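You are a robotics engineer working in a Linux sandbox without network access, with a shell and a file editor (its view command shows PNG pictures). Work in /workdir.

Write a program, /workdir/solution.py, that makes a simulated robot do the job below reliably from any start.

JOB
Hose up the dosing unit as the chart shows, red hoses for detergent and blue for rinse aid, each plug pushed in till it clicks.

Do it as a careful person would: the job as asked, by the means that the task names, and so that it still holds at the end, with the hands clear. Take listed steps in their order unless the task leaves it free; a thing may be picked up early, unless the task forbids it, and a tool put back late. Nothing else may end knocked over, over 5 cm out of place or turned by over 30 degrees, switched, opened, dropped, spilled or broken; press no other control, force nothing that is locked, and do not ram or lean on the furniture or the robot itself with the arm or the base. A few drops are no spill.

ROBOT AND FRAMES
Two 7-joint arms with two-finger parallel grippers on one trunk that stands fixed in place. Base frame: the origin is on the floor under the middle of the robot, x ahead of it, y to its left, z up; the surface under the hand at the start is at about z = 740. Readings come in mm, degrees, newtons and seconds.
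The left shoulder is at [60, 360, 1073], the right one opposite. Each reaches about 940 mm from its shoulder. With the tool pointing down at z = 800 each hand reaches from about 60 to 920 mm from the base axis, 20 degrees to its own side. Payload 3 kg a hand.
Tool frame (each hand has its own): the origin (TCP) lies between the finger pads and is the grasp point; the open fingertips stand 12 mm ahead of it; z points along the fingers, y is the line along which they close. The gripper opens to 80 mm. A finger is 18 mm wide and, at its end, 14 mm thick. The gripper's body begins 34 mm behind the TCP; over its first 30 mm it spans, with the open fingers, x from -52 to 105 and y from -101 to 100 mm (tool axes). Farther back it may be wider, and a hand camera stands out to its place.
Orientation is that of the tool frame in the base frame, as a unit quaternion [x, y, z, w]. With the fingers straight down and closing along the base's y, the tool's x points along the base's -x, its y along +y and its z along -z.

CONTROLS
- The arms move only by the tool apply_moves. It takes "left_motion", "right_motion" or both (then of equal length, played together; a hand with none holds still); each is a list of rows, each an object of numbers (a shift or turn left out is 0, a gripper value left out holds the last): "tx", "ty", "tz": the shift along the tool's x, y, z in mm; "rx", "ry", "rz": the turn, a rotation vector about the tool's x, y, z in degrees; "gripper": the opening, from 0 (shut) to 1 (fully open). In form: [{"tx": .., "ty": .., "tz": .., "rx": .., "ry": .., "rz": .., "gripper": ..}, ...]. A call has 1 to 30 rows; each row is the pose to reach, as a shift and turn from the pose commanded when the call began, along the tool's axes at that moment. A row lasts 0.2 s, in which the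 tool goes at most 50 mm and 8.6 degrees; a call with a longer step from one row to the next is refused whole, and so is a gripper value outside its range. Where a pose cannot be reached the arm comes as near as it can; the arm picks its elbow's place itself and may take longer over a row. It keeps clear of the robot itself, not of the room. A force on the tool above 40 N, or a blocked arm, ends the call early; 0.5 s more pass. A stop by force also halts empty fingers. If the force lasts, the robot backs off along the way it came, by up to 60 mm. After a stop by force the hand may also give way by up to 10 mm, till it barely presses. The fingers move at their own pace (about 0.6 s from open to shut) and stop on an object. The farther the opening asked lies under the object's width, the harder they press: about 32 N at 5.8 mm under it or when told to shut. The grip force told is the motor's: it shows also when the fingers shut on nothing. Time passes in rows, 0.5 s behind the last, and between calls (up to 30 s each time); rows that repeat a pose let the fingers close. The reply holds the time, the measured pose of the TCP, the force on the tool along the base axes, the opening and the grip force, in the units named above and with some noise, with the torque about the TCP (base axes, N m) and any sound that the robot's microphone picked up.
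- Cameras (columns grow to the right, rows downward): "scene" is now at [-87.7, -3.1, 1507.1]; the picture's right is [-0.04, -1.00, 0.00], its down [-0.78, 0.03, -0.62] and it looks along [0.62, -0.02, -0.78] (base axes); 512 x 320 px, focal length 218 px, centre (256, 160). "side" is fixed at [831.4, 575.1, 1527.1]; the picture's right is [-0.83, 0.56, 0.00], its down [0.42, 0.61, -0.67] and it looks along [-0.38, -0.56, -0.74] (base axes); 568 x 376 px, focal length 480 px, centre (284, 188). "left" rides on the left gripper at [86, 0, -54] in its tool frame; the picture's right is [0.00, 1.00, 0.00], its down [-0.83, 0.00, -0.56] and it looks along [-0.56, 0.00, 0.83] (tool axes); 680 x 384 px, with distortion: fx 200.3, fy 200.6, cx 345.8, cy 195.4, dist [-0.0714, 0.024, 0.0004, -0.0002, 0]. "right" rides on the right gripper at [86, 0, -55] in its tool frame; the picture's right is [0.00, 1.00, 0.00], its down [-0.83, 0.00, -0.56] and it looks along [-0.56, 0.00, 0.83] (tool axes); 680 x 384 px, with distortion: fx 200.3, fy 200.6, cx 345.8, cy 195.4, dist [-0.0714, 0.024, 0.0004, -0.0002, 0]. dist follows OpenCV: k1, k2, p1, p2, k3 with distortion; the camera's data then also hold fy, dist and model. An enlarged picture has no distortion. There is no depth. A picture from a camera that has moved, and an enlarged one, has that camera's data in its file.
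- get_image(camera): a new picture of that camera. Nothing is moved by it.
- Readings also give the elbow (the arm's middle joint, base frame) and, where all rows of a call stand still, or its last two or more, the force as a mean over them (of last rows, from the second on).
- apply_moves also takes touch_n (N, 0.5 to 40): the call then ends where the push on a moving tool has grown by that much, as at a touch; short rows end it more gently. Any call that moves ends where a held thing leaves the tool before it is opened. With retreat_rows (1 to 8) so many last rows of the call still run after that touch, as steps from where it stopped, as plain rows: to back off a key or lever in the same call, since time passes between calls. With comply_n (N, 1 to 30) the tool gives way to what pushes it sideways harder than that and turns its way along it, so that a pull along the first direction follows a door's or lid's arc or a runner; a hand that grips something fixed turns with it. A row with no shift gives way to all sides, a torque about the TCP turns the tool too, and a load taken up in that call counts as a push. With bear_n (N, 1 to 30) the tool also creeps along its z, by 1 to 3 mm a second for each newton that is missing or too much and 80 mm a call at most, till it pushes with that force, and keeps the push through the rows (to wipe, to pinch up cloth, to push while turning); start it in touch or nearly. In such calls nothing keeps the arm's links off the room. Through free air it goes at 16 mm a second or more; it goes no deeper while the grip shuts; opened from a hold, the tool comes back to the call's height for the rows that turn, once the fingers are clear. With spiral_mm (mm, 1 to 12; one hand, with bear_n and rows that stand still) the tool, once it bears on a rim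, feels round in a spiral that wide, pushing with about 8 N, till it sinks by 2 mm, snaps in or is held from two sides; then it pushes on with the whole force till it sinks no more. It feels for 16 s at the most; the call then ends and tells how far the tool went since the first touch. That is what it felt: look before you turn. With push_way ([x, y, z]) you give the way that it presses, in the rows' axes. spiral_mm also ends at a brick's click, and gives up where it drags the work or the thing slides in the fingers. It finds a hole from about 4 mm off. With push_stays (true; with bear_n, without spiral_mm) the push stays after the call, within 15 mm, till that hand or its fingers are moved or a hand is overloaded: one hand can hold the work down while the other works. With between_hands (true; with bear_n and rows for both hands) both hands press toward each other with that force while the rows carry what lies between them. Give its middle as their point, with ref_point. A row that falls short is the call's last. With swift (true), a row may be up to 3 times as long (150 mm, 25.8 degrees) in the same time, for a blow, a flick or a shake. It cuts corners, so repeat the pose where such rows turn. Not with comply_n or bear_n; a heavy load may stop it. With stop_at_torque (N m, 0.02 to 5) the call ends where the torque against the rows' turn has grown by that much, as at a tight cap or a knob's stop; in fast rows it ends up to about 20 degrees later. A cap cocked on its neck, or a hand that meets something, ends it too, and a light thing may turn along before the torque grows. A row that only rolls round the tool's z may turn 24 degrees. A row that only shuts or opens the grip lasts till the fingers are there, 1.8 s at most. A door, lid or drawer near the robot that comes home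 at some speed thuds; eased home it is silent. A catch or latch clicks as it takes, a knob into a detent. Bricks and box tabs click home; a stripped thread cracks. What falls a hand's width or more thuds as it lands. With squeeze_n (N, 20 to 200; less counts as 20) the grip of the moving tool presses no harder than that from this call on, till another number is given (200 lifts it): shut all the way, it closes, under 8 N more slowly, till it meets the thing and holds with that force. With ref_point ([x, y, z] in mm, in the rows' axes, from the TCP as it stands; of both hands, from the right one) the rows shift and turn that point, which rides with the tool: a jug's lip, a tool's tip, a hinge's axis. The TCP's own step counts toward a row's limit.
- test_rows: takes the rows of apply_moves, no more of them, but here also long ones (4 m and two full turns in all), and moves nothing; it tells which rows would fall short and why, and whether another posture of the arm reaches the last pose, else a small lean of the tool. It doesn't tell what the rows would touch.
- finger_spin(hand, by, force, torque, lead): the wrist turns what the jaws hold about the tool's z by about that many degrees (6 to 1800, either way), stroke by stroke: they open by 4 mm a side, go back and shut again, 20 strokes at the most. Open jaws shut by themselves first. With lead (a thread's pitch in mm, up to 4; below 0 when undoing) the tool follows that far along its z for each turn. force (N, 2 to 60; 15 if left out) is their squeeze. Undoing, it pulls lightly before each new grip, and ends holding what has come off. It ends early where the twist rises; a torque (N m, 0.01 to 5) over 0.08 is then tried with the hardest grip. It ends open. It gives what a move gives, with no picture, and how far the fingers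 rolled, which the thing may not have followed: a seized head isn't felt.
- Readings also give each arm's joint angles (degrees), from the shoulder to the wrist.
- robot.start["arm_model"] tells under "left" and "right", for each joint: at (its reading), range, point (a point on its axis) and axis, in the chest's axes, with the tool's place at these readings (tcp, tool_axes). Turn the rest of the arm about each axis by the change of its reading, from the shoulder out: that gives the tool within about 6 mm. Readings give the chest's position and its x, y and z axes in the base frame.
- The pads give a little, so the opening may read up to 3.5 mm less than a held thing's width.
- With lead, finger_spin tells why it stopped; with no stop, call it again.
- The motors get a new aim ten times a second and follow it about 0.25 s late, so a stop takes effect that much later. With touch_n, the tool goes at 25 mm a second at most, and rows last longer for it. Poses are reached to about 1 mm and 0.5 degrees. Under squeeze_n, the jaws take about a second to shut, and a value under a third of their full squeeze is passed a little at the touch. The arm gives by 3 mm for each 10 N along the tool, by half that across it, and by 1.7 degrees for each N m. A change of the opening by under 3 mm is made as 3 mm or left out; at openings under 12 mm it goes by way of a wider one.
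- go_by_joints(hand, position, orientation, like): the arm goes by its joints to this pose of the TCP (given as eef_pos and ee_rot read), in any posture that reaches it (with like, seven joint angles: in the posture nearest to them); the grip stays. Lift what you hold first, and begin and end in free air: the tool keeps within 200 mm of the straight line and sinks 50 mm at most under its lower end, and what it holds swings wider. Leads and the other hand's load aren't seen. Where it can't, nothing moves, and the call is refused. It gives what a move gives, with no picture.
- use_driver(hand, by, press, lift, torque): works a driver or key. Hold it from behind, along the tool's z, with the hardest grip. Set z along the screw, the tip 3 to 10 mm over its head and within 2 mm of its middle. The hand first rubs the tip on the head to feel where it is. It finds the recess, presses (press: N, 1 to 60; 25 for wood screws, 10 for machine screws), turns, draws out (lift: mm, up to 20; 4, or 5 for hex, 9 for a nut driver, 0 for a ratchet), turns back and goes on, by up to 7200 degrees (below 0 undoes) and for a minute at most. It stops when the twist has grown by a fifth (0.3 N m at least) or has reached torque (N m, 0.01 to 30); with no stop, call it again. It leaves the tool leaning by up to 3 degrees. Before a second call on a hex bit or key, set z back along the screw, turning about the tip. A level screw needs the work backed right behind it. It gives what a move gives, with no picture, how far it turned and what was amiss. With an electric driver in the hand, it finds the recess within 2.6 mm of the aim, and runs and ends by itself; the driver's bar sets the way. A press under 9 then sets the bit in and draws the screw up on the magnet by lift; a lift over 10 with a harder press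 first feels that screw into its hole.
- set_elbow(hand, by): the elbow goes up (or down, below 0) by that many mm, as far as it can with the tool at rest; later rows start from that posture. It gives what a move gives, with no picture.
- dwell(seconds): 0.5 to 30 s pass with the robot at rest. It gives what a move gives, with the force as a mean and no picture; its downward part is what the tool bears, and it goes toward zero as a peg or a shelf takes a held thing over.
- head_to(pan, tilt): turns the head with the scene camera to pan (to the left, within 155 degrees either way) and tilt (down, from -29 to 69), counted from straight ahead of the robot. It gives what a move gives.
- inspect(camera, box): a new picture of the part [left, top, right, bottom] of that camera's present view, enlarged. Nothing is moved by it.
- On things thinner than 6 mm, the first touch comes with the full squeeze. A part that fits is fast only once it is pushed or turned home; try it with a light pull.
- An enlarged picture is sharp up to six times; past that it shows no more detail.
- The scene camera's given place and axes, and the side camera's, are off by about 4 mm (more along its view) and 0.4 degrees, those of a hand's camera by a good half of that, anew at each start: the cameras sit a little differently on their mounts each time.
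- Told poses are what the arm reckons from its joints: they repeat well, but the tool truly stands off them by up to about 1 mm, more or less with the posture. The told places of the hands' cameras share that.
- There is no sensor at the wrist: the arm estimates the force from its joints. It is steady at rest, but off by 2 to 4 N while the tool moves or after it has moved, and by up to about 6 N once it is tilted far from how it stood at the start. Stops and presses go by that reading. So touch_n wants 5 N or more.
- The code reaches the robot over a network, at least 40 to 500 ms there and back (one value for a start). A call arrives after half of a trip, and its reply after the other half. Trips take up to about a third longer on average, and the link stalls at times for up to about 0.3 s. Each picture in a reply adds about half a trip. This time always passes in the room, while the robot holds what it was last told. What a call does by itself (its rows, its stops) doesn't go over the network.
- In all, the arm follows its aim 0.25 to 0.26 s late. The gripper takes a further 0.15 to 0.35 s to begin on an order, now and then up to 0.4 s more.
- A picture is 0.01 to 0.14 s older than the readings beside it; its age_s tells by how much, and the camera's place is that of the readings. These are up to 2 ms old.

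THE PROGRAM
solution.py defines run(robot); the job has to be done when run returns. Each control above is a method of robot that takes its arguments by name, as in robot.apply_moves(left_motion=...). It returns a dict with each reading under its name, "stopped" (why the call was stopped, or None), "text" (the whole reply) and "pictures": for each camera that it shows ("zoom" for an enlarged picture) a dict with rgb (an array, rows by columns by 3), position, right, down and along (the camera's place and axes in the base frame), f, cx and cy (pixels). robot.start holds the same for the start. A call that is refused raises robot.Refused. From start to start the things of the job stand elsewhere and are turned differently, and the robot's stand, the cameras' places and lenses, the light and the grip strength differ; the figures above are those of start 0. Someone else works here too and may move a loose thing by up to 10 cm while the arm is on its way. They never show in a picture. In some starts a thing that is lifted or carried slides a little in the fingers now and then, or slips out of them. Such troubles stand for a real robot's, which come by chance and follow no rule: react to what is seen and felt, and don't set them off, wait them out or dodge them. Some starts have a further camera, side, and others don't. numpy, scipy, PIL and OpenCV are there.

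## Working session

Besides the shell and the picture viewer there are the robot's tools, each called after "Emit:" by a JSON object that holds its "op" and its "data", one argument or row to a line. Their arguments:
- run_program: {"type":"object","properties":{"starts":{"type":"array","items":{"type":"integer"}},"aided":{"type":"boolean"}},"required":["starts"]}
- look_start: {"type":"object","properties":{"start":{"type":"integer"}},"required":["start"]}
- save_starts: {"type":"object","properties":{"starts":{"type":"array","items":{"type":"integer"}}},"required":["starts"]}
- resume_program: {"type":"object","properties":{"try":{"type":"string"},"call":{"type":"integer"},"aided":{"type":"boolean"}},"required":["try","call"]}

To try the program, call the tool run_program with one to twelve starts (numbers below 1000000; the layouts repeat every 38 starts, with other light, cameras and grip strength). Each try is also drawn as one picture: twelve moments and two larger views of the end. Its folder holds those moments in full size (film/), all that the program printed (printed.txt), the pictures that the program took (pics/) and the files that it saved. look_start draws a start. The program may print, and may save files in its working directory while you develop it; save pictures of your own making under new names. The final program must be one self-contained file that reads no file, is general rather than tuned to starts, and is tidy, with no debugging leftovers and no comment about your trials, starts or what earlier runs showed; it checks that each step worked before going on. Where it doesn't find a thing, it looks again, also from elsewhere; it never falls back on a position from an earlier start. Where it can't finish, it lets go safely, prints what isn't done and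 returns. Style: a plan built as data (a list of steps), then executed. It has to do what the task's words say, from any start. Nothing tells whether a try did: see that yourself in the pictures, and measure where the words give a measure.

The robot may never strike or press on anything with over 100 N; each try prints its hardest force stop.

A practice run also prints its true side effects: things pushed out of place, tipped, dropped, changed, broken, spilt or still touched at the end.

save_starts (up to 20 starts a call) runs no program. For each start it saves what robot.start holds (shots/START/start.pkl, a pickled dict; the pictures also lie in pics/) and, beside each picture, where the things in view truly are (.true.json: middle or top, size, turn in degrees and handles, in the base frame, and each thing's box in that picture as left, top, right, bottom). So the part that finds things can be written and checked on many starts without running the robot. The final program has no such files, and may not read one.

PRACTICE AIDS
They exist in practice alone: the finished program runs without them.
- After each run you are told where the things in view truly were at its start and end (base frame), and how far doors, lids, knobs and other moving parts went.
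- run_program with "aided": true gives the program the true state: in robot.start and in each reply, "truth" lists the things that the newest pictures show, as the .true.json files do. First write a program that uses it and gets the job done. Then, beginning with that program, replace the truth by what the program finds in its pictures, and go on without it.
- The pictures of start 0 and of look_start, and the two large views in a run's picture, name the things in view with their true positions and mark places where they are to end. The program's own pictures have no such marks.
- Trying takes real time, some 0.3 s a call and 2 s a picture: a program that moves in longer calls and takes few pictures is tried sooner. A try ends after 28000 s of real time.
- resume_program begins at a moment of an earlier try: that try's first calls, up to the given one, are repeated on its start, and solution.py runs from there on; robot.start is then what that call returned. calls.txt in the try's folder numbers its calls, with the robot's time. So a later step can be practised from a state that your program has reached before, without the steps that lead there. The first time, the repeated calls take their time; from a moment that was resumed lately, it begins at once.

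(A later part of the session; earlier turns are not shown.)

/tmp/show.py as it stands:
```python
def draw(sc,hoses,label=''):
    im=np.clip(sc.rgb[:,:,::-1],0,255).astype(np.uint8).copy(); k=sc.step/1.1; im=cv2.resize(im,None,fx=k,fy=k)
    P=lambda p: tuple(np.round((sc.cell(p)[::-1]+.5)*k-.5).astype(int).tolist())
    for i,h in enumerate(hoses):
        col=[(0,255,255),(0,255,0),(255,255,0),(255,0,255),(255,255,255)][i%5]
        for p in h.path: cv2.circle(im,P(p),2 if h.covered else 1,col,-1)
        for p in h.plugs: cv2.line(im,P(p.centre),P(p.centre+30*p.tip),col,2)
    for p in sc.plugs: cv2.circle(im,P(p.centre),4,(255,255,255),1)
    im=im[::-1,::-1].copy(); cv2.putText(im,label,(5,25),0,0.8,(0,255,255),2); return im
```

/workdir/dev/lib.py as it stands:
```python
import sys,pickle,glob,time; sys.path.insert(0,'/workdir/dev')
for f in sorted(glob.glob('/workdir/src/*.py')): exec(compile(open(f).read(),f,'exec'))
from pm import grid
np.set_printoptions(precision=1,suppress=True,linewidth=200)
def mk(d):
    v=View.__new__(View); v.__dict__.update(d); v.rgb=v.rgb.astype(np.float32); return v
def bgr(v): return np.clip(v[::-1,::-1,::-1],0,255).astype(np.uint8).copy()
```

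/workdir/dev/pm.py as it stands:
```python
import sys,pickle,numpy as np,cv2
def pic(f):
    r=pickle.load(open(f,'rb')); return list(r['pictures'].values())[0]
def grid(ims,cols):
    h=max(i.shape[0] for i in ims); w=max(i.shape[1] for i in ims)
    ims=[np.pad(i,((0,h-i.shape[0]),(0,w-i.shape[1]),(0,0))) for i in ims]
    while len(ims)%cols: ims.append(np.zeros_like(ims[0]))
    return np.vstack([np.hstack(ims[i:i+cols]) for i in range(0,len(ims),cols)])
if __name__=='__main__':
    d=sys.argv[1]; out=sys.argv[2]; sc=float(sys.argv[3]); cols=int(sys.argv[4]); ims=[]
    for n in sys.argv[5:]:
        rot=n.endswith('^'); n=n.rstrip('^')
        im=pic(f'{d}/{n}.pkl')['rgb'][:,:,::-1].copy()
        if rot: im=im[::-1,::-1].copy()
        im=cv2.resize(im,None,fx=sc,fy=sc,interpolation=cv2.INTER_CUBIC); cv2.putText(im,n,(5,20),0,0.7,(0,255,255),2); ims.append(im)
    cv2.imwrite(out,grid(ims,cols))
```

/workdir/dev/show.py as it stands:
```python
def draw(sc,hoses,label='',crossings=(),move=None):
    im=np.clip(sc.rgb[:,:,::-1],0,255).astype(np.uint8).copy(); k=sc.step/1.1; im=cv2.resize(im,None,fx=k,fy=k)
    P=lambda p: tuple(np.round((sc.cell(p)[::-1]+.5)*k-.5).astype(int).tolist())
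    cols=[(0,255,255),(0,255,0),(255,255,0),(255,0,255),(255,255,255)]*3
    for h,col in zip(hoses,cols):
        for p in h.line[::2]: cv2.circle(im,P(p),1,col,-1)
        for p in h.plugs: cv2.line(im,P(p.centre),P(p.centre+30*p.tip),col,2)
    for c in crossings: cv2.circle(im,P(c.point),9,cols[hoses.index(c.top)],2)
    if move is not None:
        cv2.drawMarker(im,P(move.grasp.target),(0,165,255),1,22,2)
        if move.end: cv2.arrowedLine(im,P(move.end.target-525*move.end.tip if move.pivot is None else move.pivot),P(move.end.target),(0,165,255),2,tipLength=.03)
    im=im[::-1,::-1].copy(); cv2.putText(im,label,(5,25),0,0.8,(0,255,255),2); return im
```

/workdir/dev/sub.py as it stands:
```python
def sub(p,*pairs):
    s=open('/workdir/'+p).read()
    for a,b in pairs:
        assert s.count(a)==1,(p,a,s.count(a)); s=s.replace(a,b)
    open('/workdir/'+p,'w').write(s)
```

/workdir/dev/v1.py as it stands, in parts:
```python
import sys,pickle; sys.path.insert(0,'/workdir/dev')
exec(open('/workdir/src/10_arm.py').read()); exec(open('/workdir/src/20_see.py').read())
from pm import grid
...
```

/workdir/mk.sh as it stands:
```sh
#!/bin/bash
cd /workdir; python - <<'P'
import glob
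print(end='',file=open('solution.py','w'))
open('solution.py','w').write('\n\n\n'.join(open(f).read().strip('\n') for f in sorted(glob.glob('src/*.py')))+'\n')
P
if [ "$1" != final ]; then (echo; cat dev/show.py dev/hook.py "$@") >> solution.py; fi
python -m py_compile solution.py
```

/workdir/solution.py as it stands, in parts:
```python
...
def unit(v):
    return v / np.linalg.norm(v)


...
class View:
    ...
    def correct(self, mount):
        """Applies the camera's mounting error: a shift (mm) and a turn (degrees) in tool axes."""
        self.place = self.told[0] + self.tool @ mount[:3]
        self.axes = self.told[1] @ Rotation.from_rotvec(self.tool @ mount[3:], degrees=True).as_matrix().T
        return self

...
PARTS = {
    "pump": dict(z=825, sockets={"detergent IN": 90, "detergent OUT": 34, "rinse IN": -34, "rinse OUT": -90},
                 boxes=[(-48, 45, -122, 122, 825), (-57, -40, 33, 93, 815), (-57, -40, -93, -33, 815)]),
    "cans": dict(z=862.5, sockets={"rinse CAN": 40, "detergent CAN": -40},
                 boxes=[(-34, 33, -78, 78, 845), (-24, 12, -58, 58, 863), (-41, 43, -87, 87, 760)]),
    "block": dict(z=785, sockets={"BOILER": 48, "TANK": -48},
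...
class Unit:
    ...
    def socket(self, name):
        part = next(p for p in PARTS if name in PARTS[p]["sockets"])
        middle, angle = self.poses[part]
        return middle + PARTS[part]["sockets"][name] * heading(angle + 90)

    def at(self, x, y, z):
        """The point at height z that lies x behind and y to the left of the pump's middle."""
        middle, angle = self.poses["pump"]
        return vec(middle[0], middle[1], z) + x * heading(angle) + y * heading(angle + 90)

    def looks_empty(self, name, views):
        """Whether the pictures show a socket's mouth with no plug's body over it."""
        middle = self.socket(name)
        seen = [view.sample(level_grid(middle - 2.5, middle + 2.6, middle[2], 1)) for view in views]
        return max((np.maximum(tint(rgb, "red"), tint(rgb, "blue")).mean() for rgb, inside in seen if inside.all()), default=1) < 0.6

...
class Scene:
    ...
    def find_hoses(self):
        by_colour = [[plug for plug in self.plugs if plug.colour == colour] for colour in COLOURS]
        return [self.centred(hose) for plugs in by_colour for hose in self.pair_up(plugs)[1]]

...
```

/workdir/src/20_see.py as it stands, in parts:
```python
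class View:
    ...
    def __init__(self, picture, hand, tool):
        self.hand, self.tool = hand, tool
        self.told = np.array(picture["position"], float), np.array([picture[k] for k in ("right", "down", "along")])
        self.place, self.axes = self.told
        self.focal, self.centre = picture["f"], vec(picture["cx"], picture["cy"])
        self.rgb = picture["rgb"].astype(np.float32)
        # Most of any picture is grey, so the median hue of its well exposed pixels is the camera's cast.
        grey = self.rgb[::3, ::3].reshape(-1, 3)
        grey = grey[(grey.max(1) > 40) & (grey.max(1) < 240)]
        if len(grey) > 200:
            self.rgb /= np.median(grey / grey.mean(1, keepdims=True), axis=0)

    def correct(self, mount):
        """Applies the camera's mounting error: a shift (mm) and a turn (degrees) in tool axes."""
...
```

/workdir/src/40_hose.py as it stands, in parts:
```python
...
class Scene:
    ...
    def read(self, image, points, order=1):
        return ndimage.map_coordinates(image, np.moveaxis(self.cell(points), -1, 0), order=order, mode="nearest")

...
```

View /workdir/view/a.png

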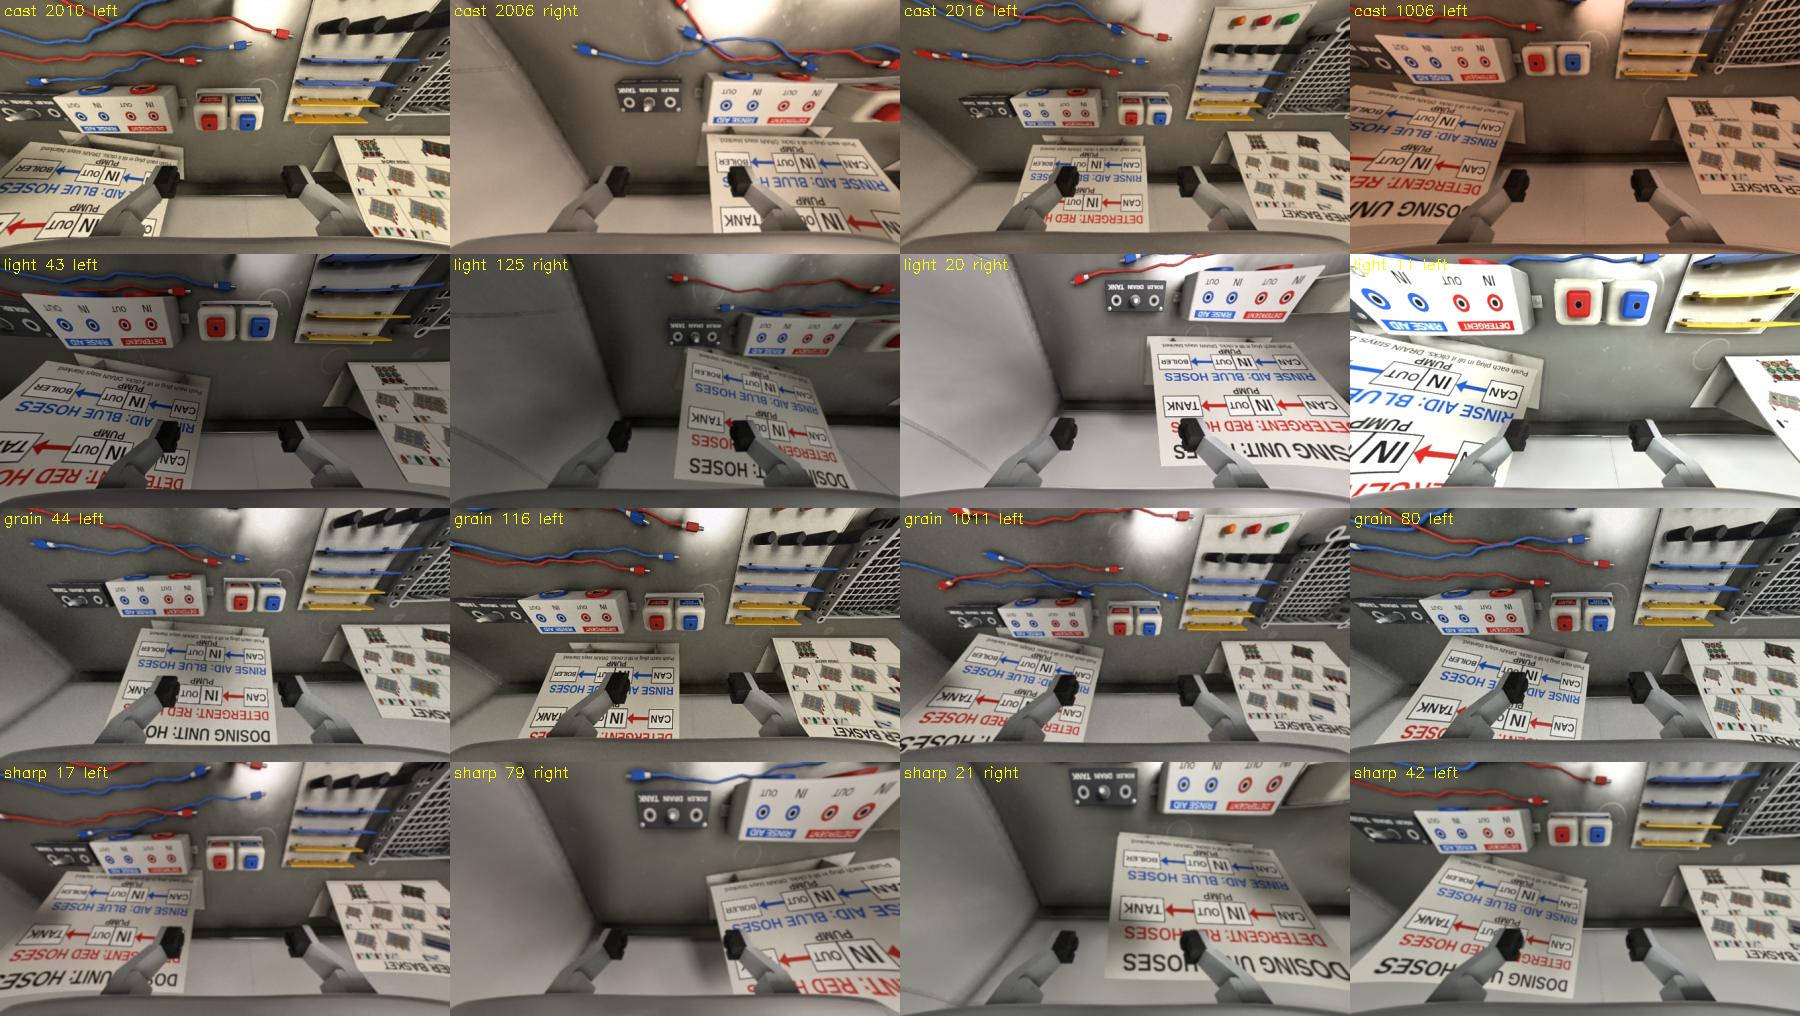

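```bash
cd /workdir && python - <<'P'
exec(open('dev/sub.py').read())
sub('src/20_see.py',('''        if len(grey) > 200:
            self.rgb /= np.median(grey / grey.mean(1, keepdims=True), axis=0)
''','''        if len(grey) > 200:
            cast = np.median(grey / grey.mean(1, keepdims=True), axis=0)
            self.rgb = np.minimum(self.rgb / cast, 255 / cast.max())
'''))
P
sed -n 1,18p src/20_see.py; python dev/rb.py 027_start1006 >/dev/null; python dev/v6.py $(for i in 01 02 03 05 09 10 12 13 14 15 16 18; do echo 027_start1006/s$i; done)
```

```text
class View:
    """An enlarged picture from a hand camera, white-balanced, with that camera's pose."""

    def __init__(self, picture, hand, tool):
        self.hand, self.tool = hand, tool
        self.told = np.array(picture["position"], float), np.array([picture[k] for k in ("right", "down", "along")])
        self.place, self.axes = self.told
        self.focal, self.centre = picture["f"], vec(picture["cx"], picture["cy"])
        self.rgb = picture["rgb"].astype(np.float32)
        # Most of any picture is grey, so the median hue of its well exposed pixels is the camera's cast.
        grey = self.rgb[::3, ::3].reshape(-1, 3)
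        grey = grey[(grey.max(1) > 40) & (grey.max(1) < 240)]
        if len(grey) > 200:
            cast = np.median(grey / grey.mean(1, keepdims=True), axis=0)
            self.rgb = np.minimum(self.rgb / cast, 255 / cast.max())

    def correct(self, mount):
        """Applies the camera's mounting error: a shift (mm) and a turn (degrees) in tool axes."""
027_start1006/s01 4 ['red', 'blue'] [1, 0, 0, 0] [] now 3.0 ['2.0S', '2.2S', '2.3H', '2.4S', '2.5H'] ('left', (40, 0, 1, 0, 0, 0))
027_start1006/s02 4 ['red', 'blue'] [0, 0, 0, 0] ['2.18/0.05'] now 3.9 ['2.2S', '3.5S', '3.6S', '4.0H', '4.3R'] ('left', (20, 0, 1, 0, 6, 0))
027_start1006/s03 4 ['red', 'blue'] [0, 0, 0, 0] ['2.76/0.05', '2.28/0.04'] now 5.5 ['3.7S', '4.1S', '4.2S', '4.4H', '4.5S'] ('right', (20, 0, 1, 0, 0, 0))
027_start1006/s05 4 ['red', 'blue'] [0, 0, 0, 0] ['4.87/0.00'] now 3.4 ['2.3S', '2.3S', '2.4S', '3.5H', '3.8R'] ('left', (0, 0, 1, 0, 6, 0))
027_start1006/s09 3 ['blue', 'blue'] [0, 1, 0] [] now 0.9 ['1.3R', '1.4R', '1.4R', '1.4R', '1.4R'] ('left', (15, 0))
027_start1006/s10 3 ['blue', 'blue'] [0, 0, 0] ['0.08/0.37'] now 6.0 ['6.4H', '6.4R', '6.5R', '6.5R', '6.5R'] ('right', (20, 0, 1, 0, 0, 0))
027_start1006/s12 3 ['blue', 'blue'] [0, 0, 0] ['0.21/0.27'] now 6.7 ['6.2S', '7.3R', '7.4R', '7.4R', '7.4R'] ('left', (0, 0, 1, 0, 0, 48))
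027_start1006/s13 3 ['blue', 'blue'] [0, 0, 0] ['0.02/0.03', '0.30/0.12'] now 10.8 ['11.4R', '11.4R', '11.4R', '11.4R', '11.4R'] ('right', (15, 0))
027_start1006/s14 3 ['blue', 'blue'] [0, 0, 0] ['0.04/0.35', '0.03/0.05'] now 9.2 ['3.2S', '9.9R', '9.9R', '9.9R', '10.0R'] ('right', (40, 0, 1, 0, 0, 0))
027_start1006/s15 3 ['blue', 'blue'] [0, 0, 0] ['0.09/0.08', '0.07/0.29'] now 12.7 ['13.3R', '13.3R', '13.4R', '13.4R', '13.4R'] ('right', (25, 0))
027_start1006/s16 3 ['blue', 'blue'] [0, 0, 0] ['0.09/0.18', '0.03/0.01'] now 12.6 ['11.4S', '12.4S', '13.6S', '17.0H', '17.1H'] ('right', (20, 0, 1, 0, 6, 0))
027_start1006/s18 3 ['blue', 'blue'] [1, 0, 0] ['0.02/0.02', '0.05/0.23'] now 12.4 ['13.1S', '13.1H', '13.3S', '13.6S', '13.7H'] ('right', (0, 0, 1, 0, 0, 0))
```

View /workdir/view/a.png

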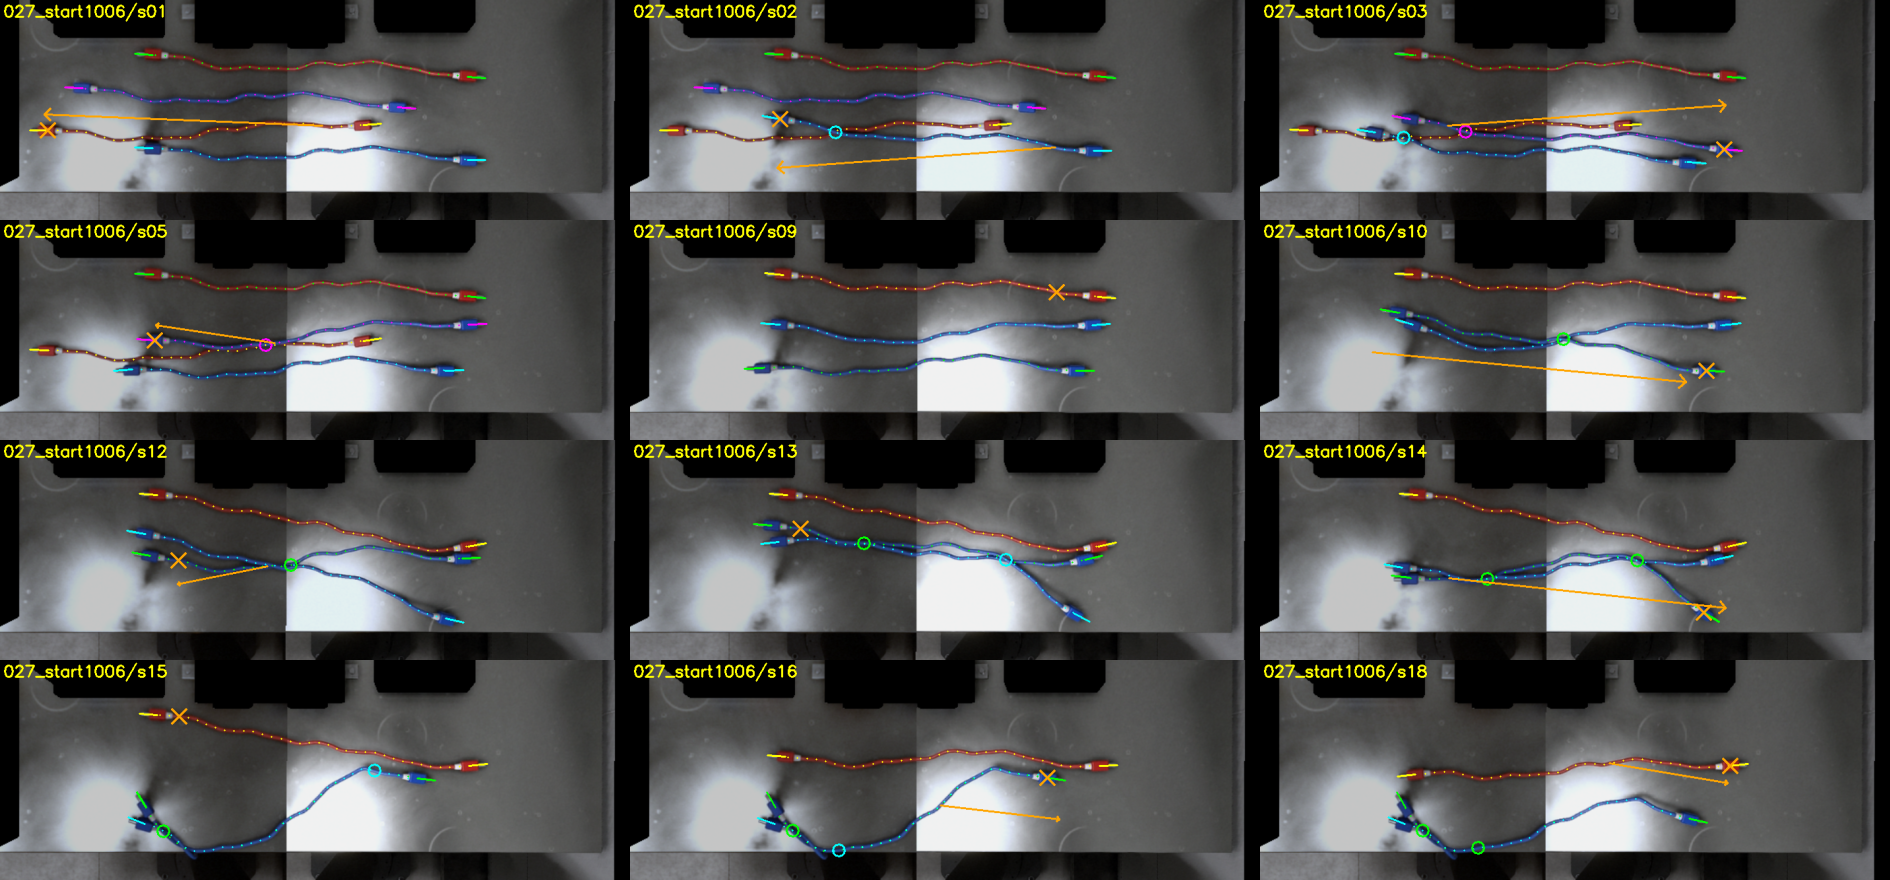

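```bash
cd /workdir && awk 'NF>4' runs/027_start1011/calls.txt | cut -c1-200 | head; cat > dev/rg.py <<'P'
exec(open('dev/lib.py').read()); import json,subprocess
O={}; exec(open('runs/027_start1000/solution.py').read(),O)
def load(f):
    J=json.load(open(f[:-3]+'json')); J['rgb']=cv2.imread(f)[:,:,::-1]; return J
L=np.array([unit(np.array(r,float)) for r in [[0,1,0],[-.83,0,-.56],[-.56,0,.83]]])
def go(N,P):
    view=lambda J,h:N['View'](J,h,np.array([J[k] for k in('right','down','along')]).T@L)
    g=N['find_unit']([view(P[0][1],'left'),view(P[1][1],'right')]); u,mo=N['calibrate']([view(J,h) for (_,J),h in zip(P[2:14],['left','left','right','right']*3)],g)
    out=[]
    for (n,a),(m,b) in zip(P[14:],P[15:]):
        if m==n+1 and abs(a['f']-P[0][1]['f'])<.2 and abs(b['f']-P[1][1]['f'])<.2 and len(out)<5:
            vs=[view(a,'left').correct(mo['left']),view(b,'right').correct(mo['right'])]; u.plugged={s for p in PARTS for s in PARTS[p]['sockets'] if not u.looks_empty(s,vs)}
            H=N['Scene'](vs,u,u.at(-345,-600,0),u.at(20,450,0),1.5).find_hoses()
            out.append((len(u.plugged),sorted(sorted(tuple(p.centre[:2]) for p in h.plugs) for h in H),sum(len(N['meetings'](*p)) for p in itertools.combinations(H,2))))
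    return np.array([u.socket(s) for p in PARTS for s in PARTS[p]['sockets']]),out
for d in sorted(glob.glob('runs/027*')):
    if '1006' in d: continue
    P=sorted(((int(f.split('/')[-1].split('_')[0]),load(f)) for f in glob.glob(d+'/pics/*_zoom.png')),key=lambda t:t[0])
    (s0,a),(s1,b)=go(O,P),go(globals(),P)
    print(d,'sockets %.2f'%abs(s0-s1).max(),['%.1f'%abs(np.array(sum(x[1],[]))-np.array(sum(y[1],[]))).max(initial=0) if x[0]==y[0] and x[2]==y[2] and list(map(len,x[1]))==list(map(len,y[1])) else 'DIFF' for x,y in zip(a,b)],flush=True)
P
python dev/rg.py
```

```text
runs/027_start1000 sockets 0.00 ['0.0', '0.0', '0.0', '0.0', '0.0']
runs/027_start1001 sockets 0.00 ['0.0', '0.0', '0.0', '0.0', '0.0']
runs/027_start1002 sockets 0.00 ['0.0', '0.0', '0.0', '0.0', '0.0']
runs/027_start1003 sockets 0.00 ['0.0', '0.0', '0.0', '0.0', '0.0']
runs/027_start1004 sockets 0.00 ['0.1', '0.0', '0.0', '0.0', '0.1']
runs/027_start1005 sockets 0.00 ['0.0', '0.0', '0.0', '0.0', '0.0']
runs/027_start1007 sockets 0.00 ['0.0', 'DIFF', '0.0', '0.0', '0.0']
runs/027_start1008 sockets 0.01 ['0.0', '0.0', '0.0', '0.1', '0.3']
runs/027_start1009 sockets 0.00 ['0.0', '0.0', '0.0', '0.0', '0.0']
runs/027_start1010 sockets 0.00 ['0.0', '0.0', '0.0', '0.0', '0.0']
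runs/027_start1011 sockets 0.00 ['0.0', '0.0', '0.0', '0.0', '0.0']
```

```bash
cd /workdir && python - <<'P'
src=open('dev/rg.py').read().split('for d in sorted')[0]; exec(src)
d='runs/027_start1007'
P=sorted(((int(f.split('/')[-1].split('_')[0]),load(f)) for f in glob.glob(d+'/pics/*_zoom.png')),key=lambda t:t[0])
(s0,a),(s1,b)=go(O,P),go(globals(),P)
for x in (a[1],b[1]): print(x[0],[np.round(h).tolist() for h in x[1]],x[2])
P
python dev/rb.py 027_start1007 >/dev/null; python dev/rb.py 027_start1011; python dev/v6.py 027_start1007/s0{1,2,3} 027_start1011/s0{1,2,3,4,5,6,7,8,9}
```

```text
0 [[[296.0, 348.0], [396.0, -163.0]], [[341.0, 221.0], [461.0, -252.0]], [[379.0, 406.0], [394.0, -105.0]], [[467.0, 170.0], [468.0, -356.0]]] 3
0 [[[296.0, 348.0], [396.0, -163.0]], [[341.0, 221.0], [461.0, -252.0]], [[379.0, 406.0], [394.0, -105.0]], [[467.0, 170.0], [468.0, -355.0]]] 4
1 23 17.7 0 | 2 98 132.4 2 | 3 139 193.4 2 | 4 171 236.9 2 | 5 202 285.9 2 | 6 223 316.0 2 | 7 243 343.3 2 | 8 278 400.5 2 | 9 299 428.7 2 | 10 332 479.6 2 | 11 369 535.5 2 | 12 406 590.4 2 | 13 470 678.5 4 | 14 499 726.3 4 | 15 559 821.9 6 | 16 594 875.4 6 | 17 655 ? 8 | 027_start1007/s01 4 ['red', 'blue'] [1, 0, 1, 0] [] now 1.3 ['0.9S', '1.8R', '1.8R', '1.8R', '1.8R'] ('right', (0, 0, 1, 0, 0, 0))
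027_start1007/s02 4 ['red', 'blue'] [0, 0, 0, 0] ['0.07/2.01', '0.04/2.19', '0.35/1.05', '0.35/1.04'] now 8.3 ['4.3S', '6.0H', '6.7H', '7.3S', '7.8S'] ('right', (20, 12, 1, 0, 0, 0))
027_start1007/s03 4 ['red', 'blue'] [1, 0, 0, 0] ['0.02/2.27', '0.10/2.09'] now 3.7 ['2.7S', '3.2S', '4.1R', '4.1R', '4.1R'] ('right', (20, 12, 1, 0, 0, 0))
027_start1011/s01 4 ['red', 'blue'] [1, 0, 0, 0] ['0.00/2.20', '0.04/2.06'] now 3.8 ['2.2H', '2.2S', '2.4H', '3.6S', '4.3R'] ('right', (20, 12, 1, 0, 0, 0))
027_start1011/s02 3 ['blue', 'blue'] [0, 0, 0] ['0.03/2.07', '0.10/2.17'] now 7.9 ['4.1H', '4.2S', '4.3H', '7.7S', '8.4R'] ('right', (40, 12, 1, 0, 0, 0))
027_start1011/s03 3 ['blue', 'blue'] [1, 0, 0] [] now 3.7 ['2.2S', '2.9H', '3.3S', '3.5S', '3.9H'] ('right', (0, -12, 1, 0, 0, 0))
027_start1011/s04 3 ['blue', 'blue'] [1, 0, 0] [] now 2.4 ['2.0S', '2.9R', '2.9R', '2.9R', '2.9R'] ('right', (0, 0, 1, 0, 0, 0))
027_start1011/s05 3 ['blue', 'blue'] [1, 0, 0] [] now 2.0 ['2.5S', '2.6R', '2.6R', '2.6S', '2.6R'] ('left', (20, 0, 1, 0, 0, 0))
027_start1011/s06 3 ['blue', 'blue'] [1, 0, 0] [] now 2.0 ['2.6R', '2.6R', '2.6R', '2.6R', '2.6R'] ('left', (15, 0))
027_start1011/s07 3 ['blue', 'blue'] [1, 0, 0] [] now 2.9 ['3.5R', '3.6S', '3.6S', '3.6R', '3.6R'] ('right', (25, 0))
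027_start1011/s08 3 ['blue', 'blue'] [1, 0, 0] [] now 2.0 ['2.6R', '2.6R', '2.6R', '2.7R', '2.7R'] ('right', (15, 0))
027_start1011/s09 3 ['blue', 'blue'] [1, 0, 0] [] now 3.0 ['3.3S', '3.7S', '3.7S', '3.7R', '3.8R'] ('left', (20, 0, 1, 0, 0, 48))
```

View /workdir/view/a.png

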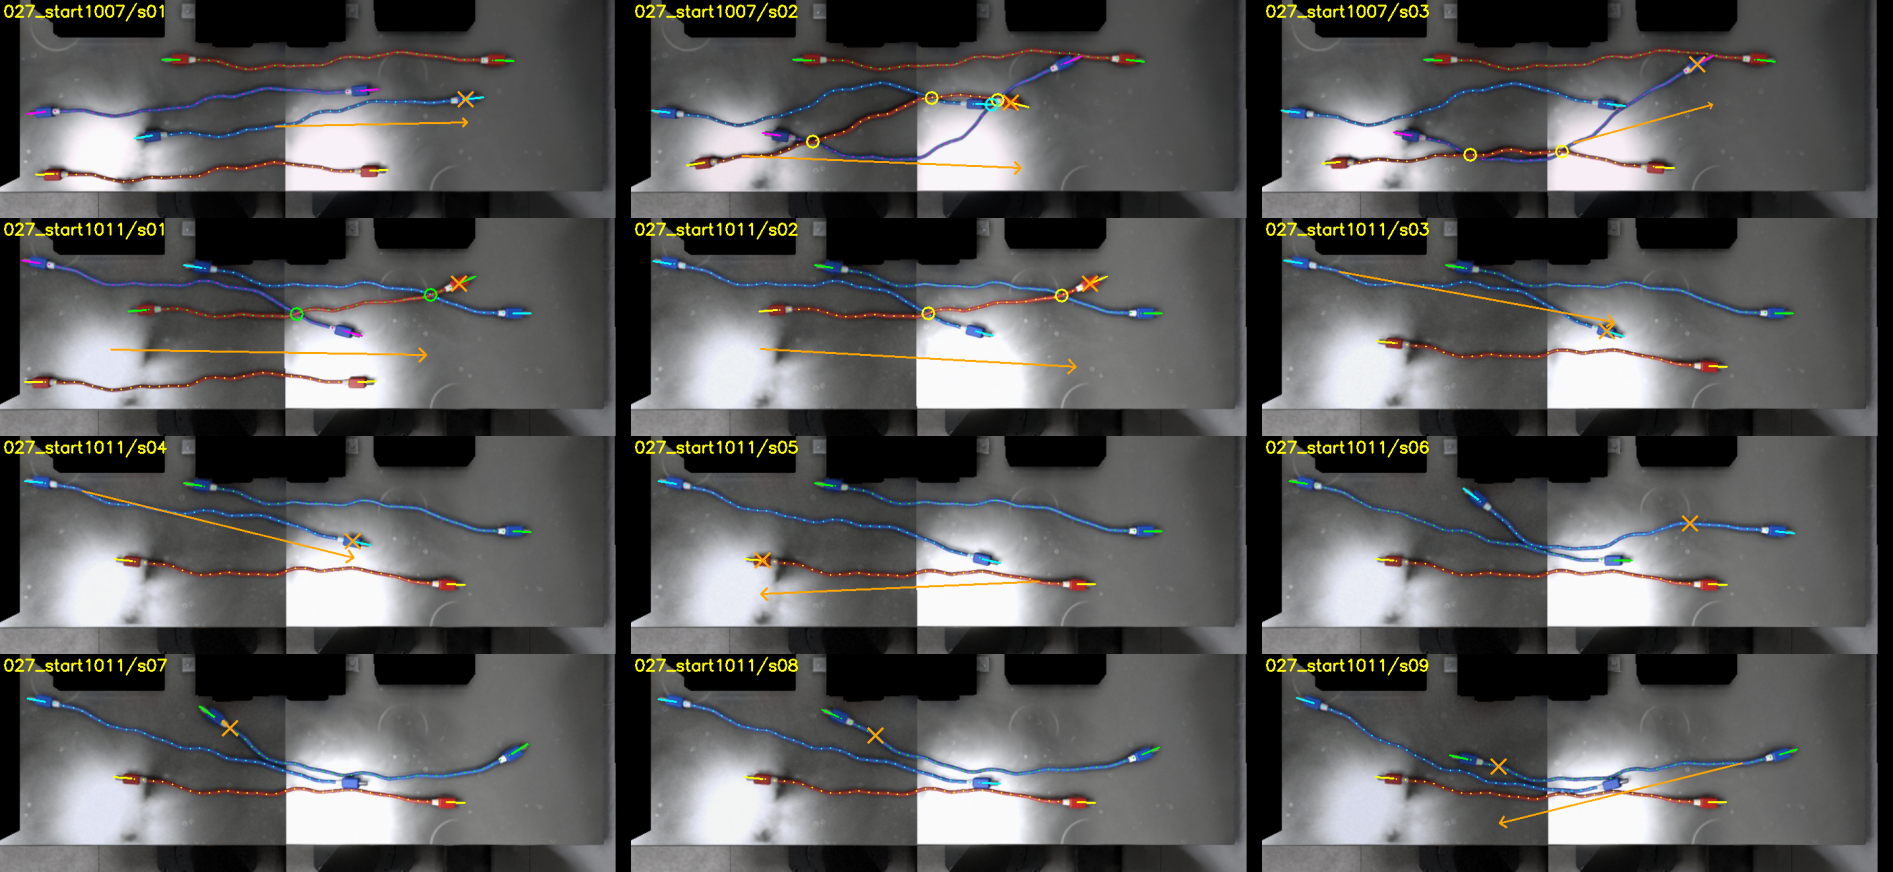

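```bash
cd /workdir && ./mk.sh && wc -l solution.py && cat dev/ev.sh dev/el.py | head -40
```

```text
1388 solution.py
#!/bin/bash
# events of a run
for d in "$@"; do echo "== $d"; grep -E "^(take|hang|rake|connect|recover|plug_in|unplug|swing_over)|stopped in|REFUSED|short|heard: [^s]" /workdir/runs/$d/log.txt | grep -v -E "changed by as much|bears again.*snap" | sed -E 's/array//g; s/ +/ /g; s/\{.*\}//; s/out of reach, approached as far as the arm can//' | cut -c1-${W:-230}; done
exec(open('/workdir/dev/lib.py').read())
import re
st=pickle.load(open('shots/0/start.pkl','rb')); a=Arm(st,'right'); R=[]
for d in sorted(glob.glob('runs/%s'%sys.argv[1])):
    wall=Unit(pickle.load(open(d+'/s01.pkl','rb'))[1]).at(0,WALL,0)[1]; ph=''; Q=[];I=[]
    for l in open(d+'/log.txt'):
        if not l.startswith(' '): ph=l.split()[0] if l.split() else ph
        m=re.search(r'#(\d+) \S+ (\w+).* r \[(.*?)\] q\[(.*?)\]',l)
        if m: Q.append(list(map(float,m[4].split()))); I.append((d[5:],ph,m[1],m[2],m[3]))
    P=a.forward(np.array(Q))[2]
    R+=[(p[3,1]-wall,p[5,1]-wall,i) for p,i in zip(P,I)]
for k in(0,1):
    seen=set(); print('elbow' if k==0 else 'wrist')
    for r in sorted(R,key=lambda r:r[k]):
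        if (r[2][:2]) not in seen and len(seen)<9: seen.add(r[2][:2]); print('  %.0f %.0f'%r[:2],*r[2])
```

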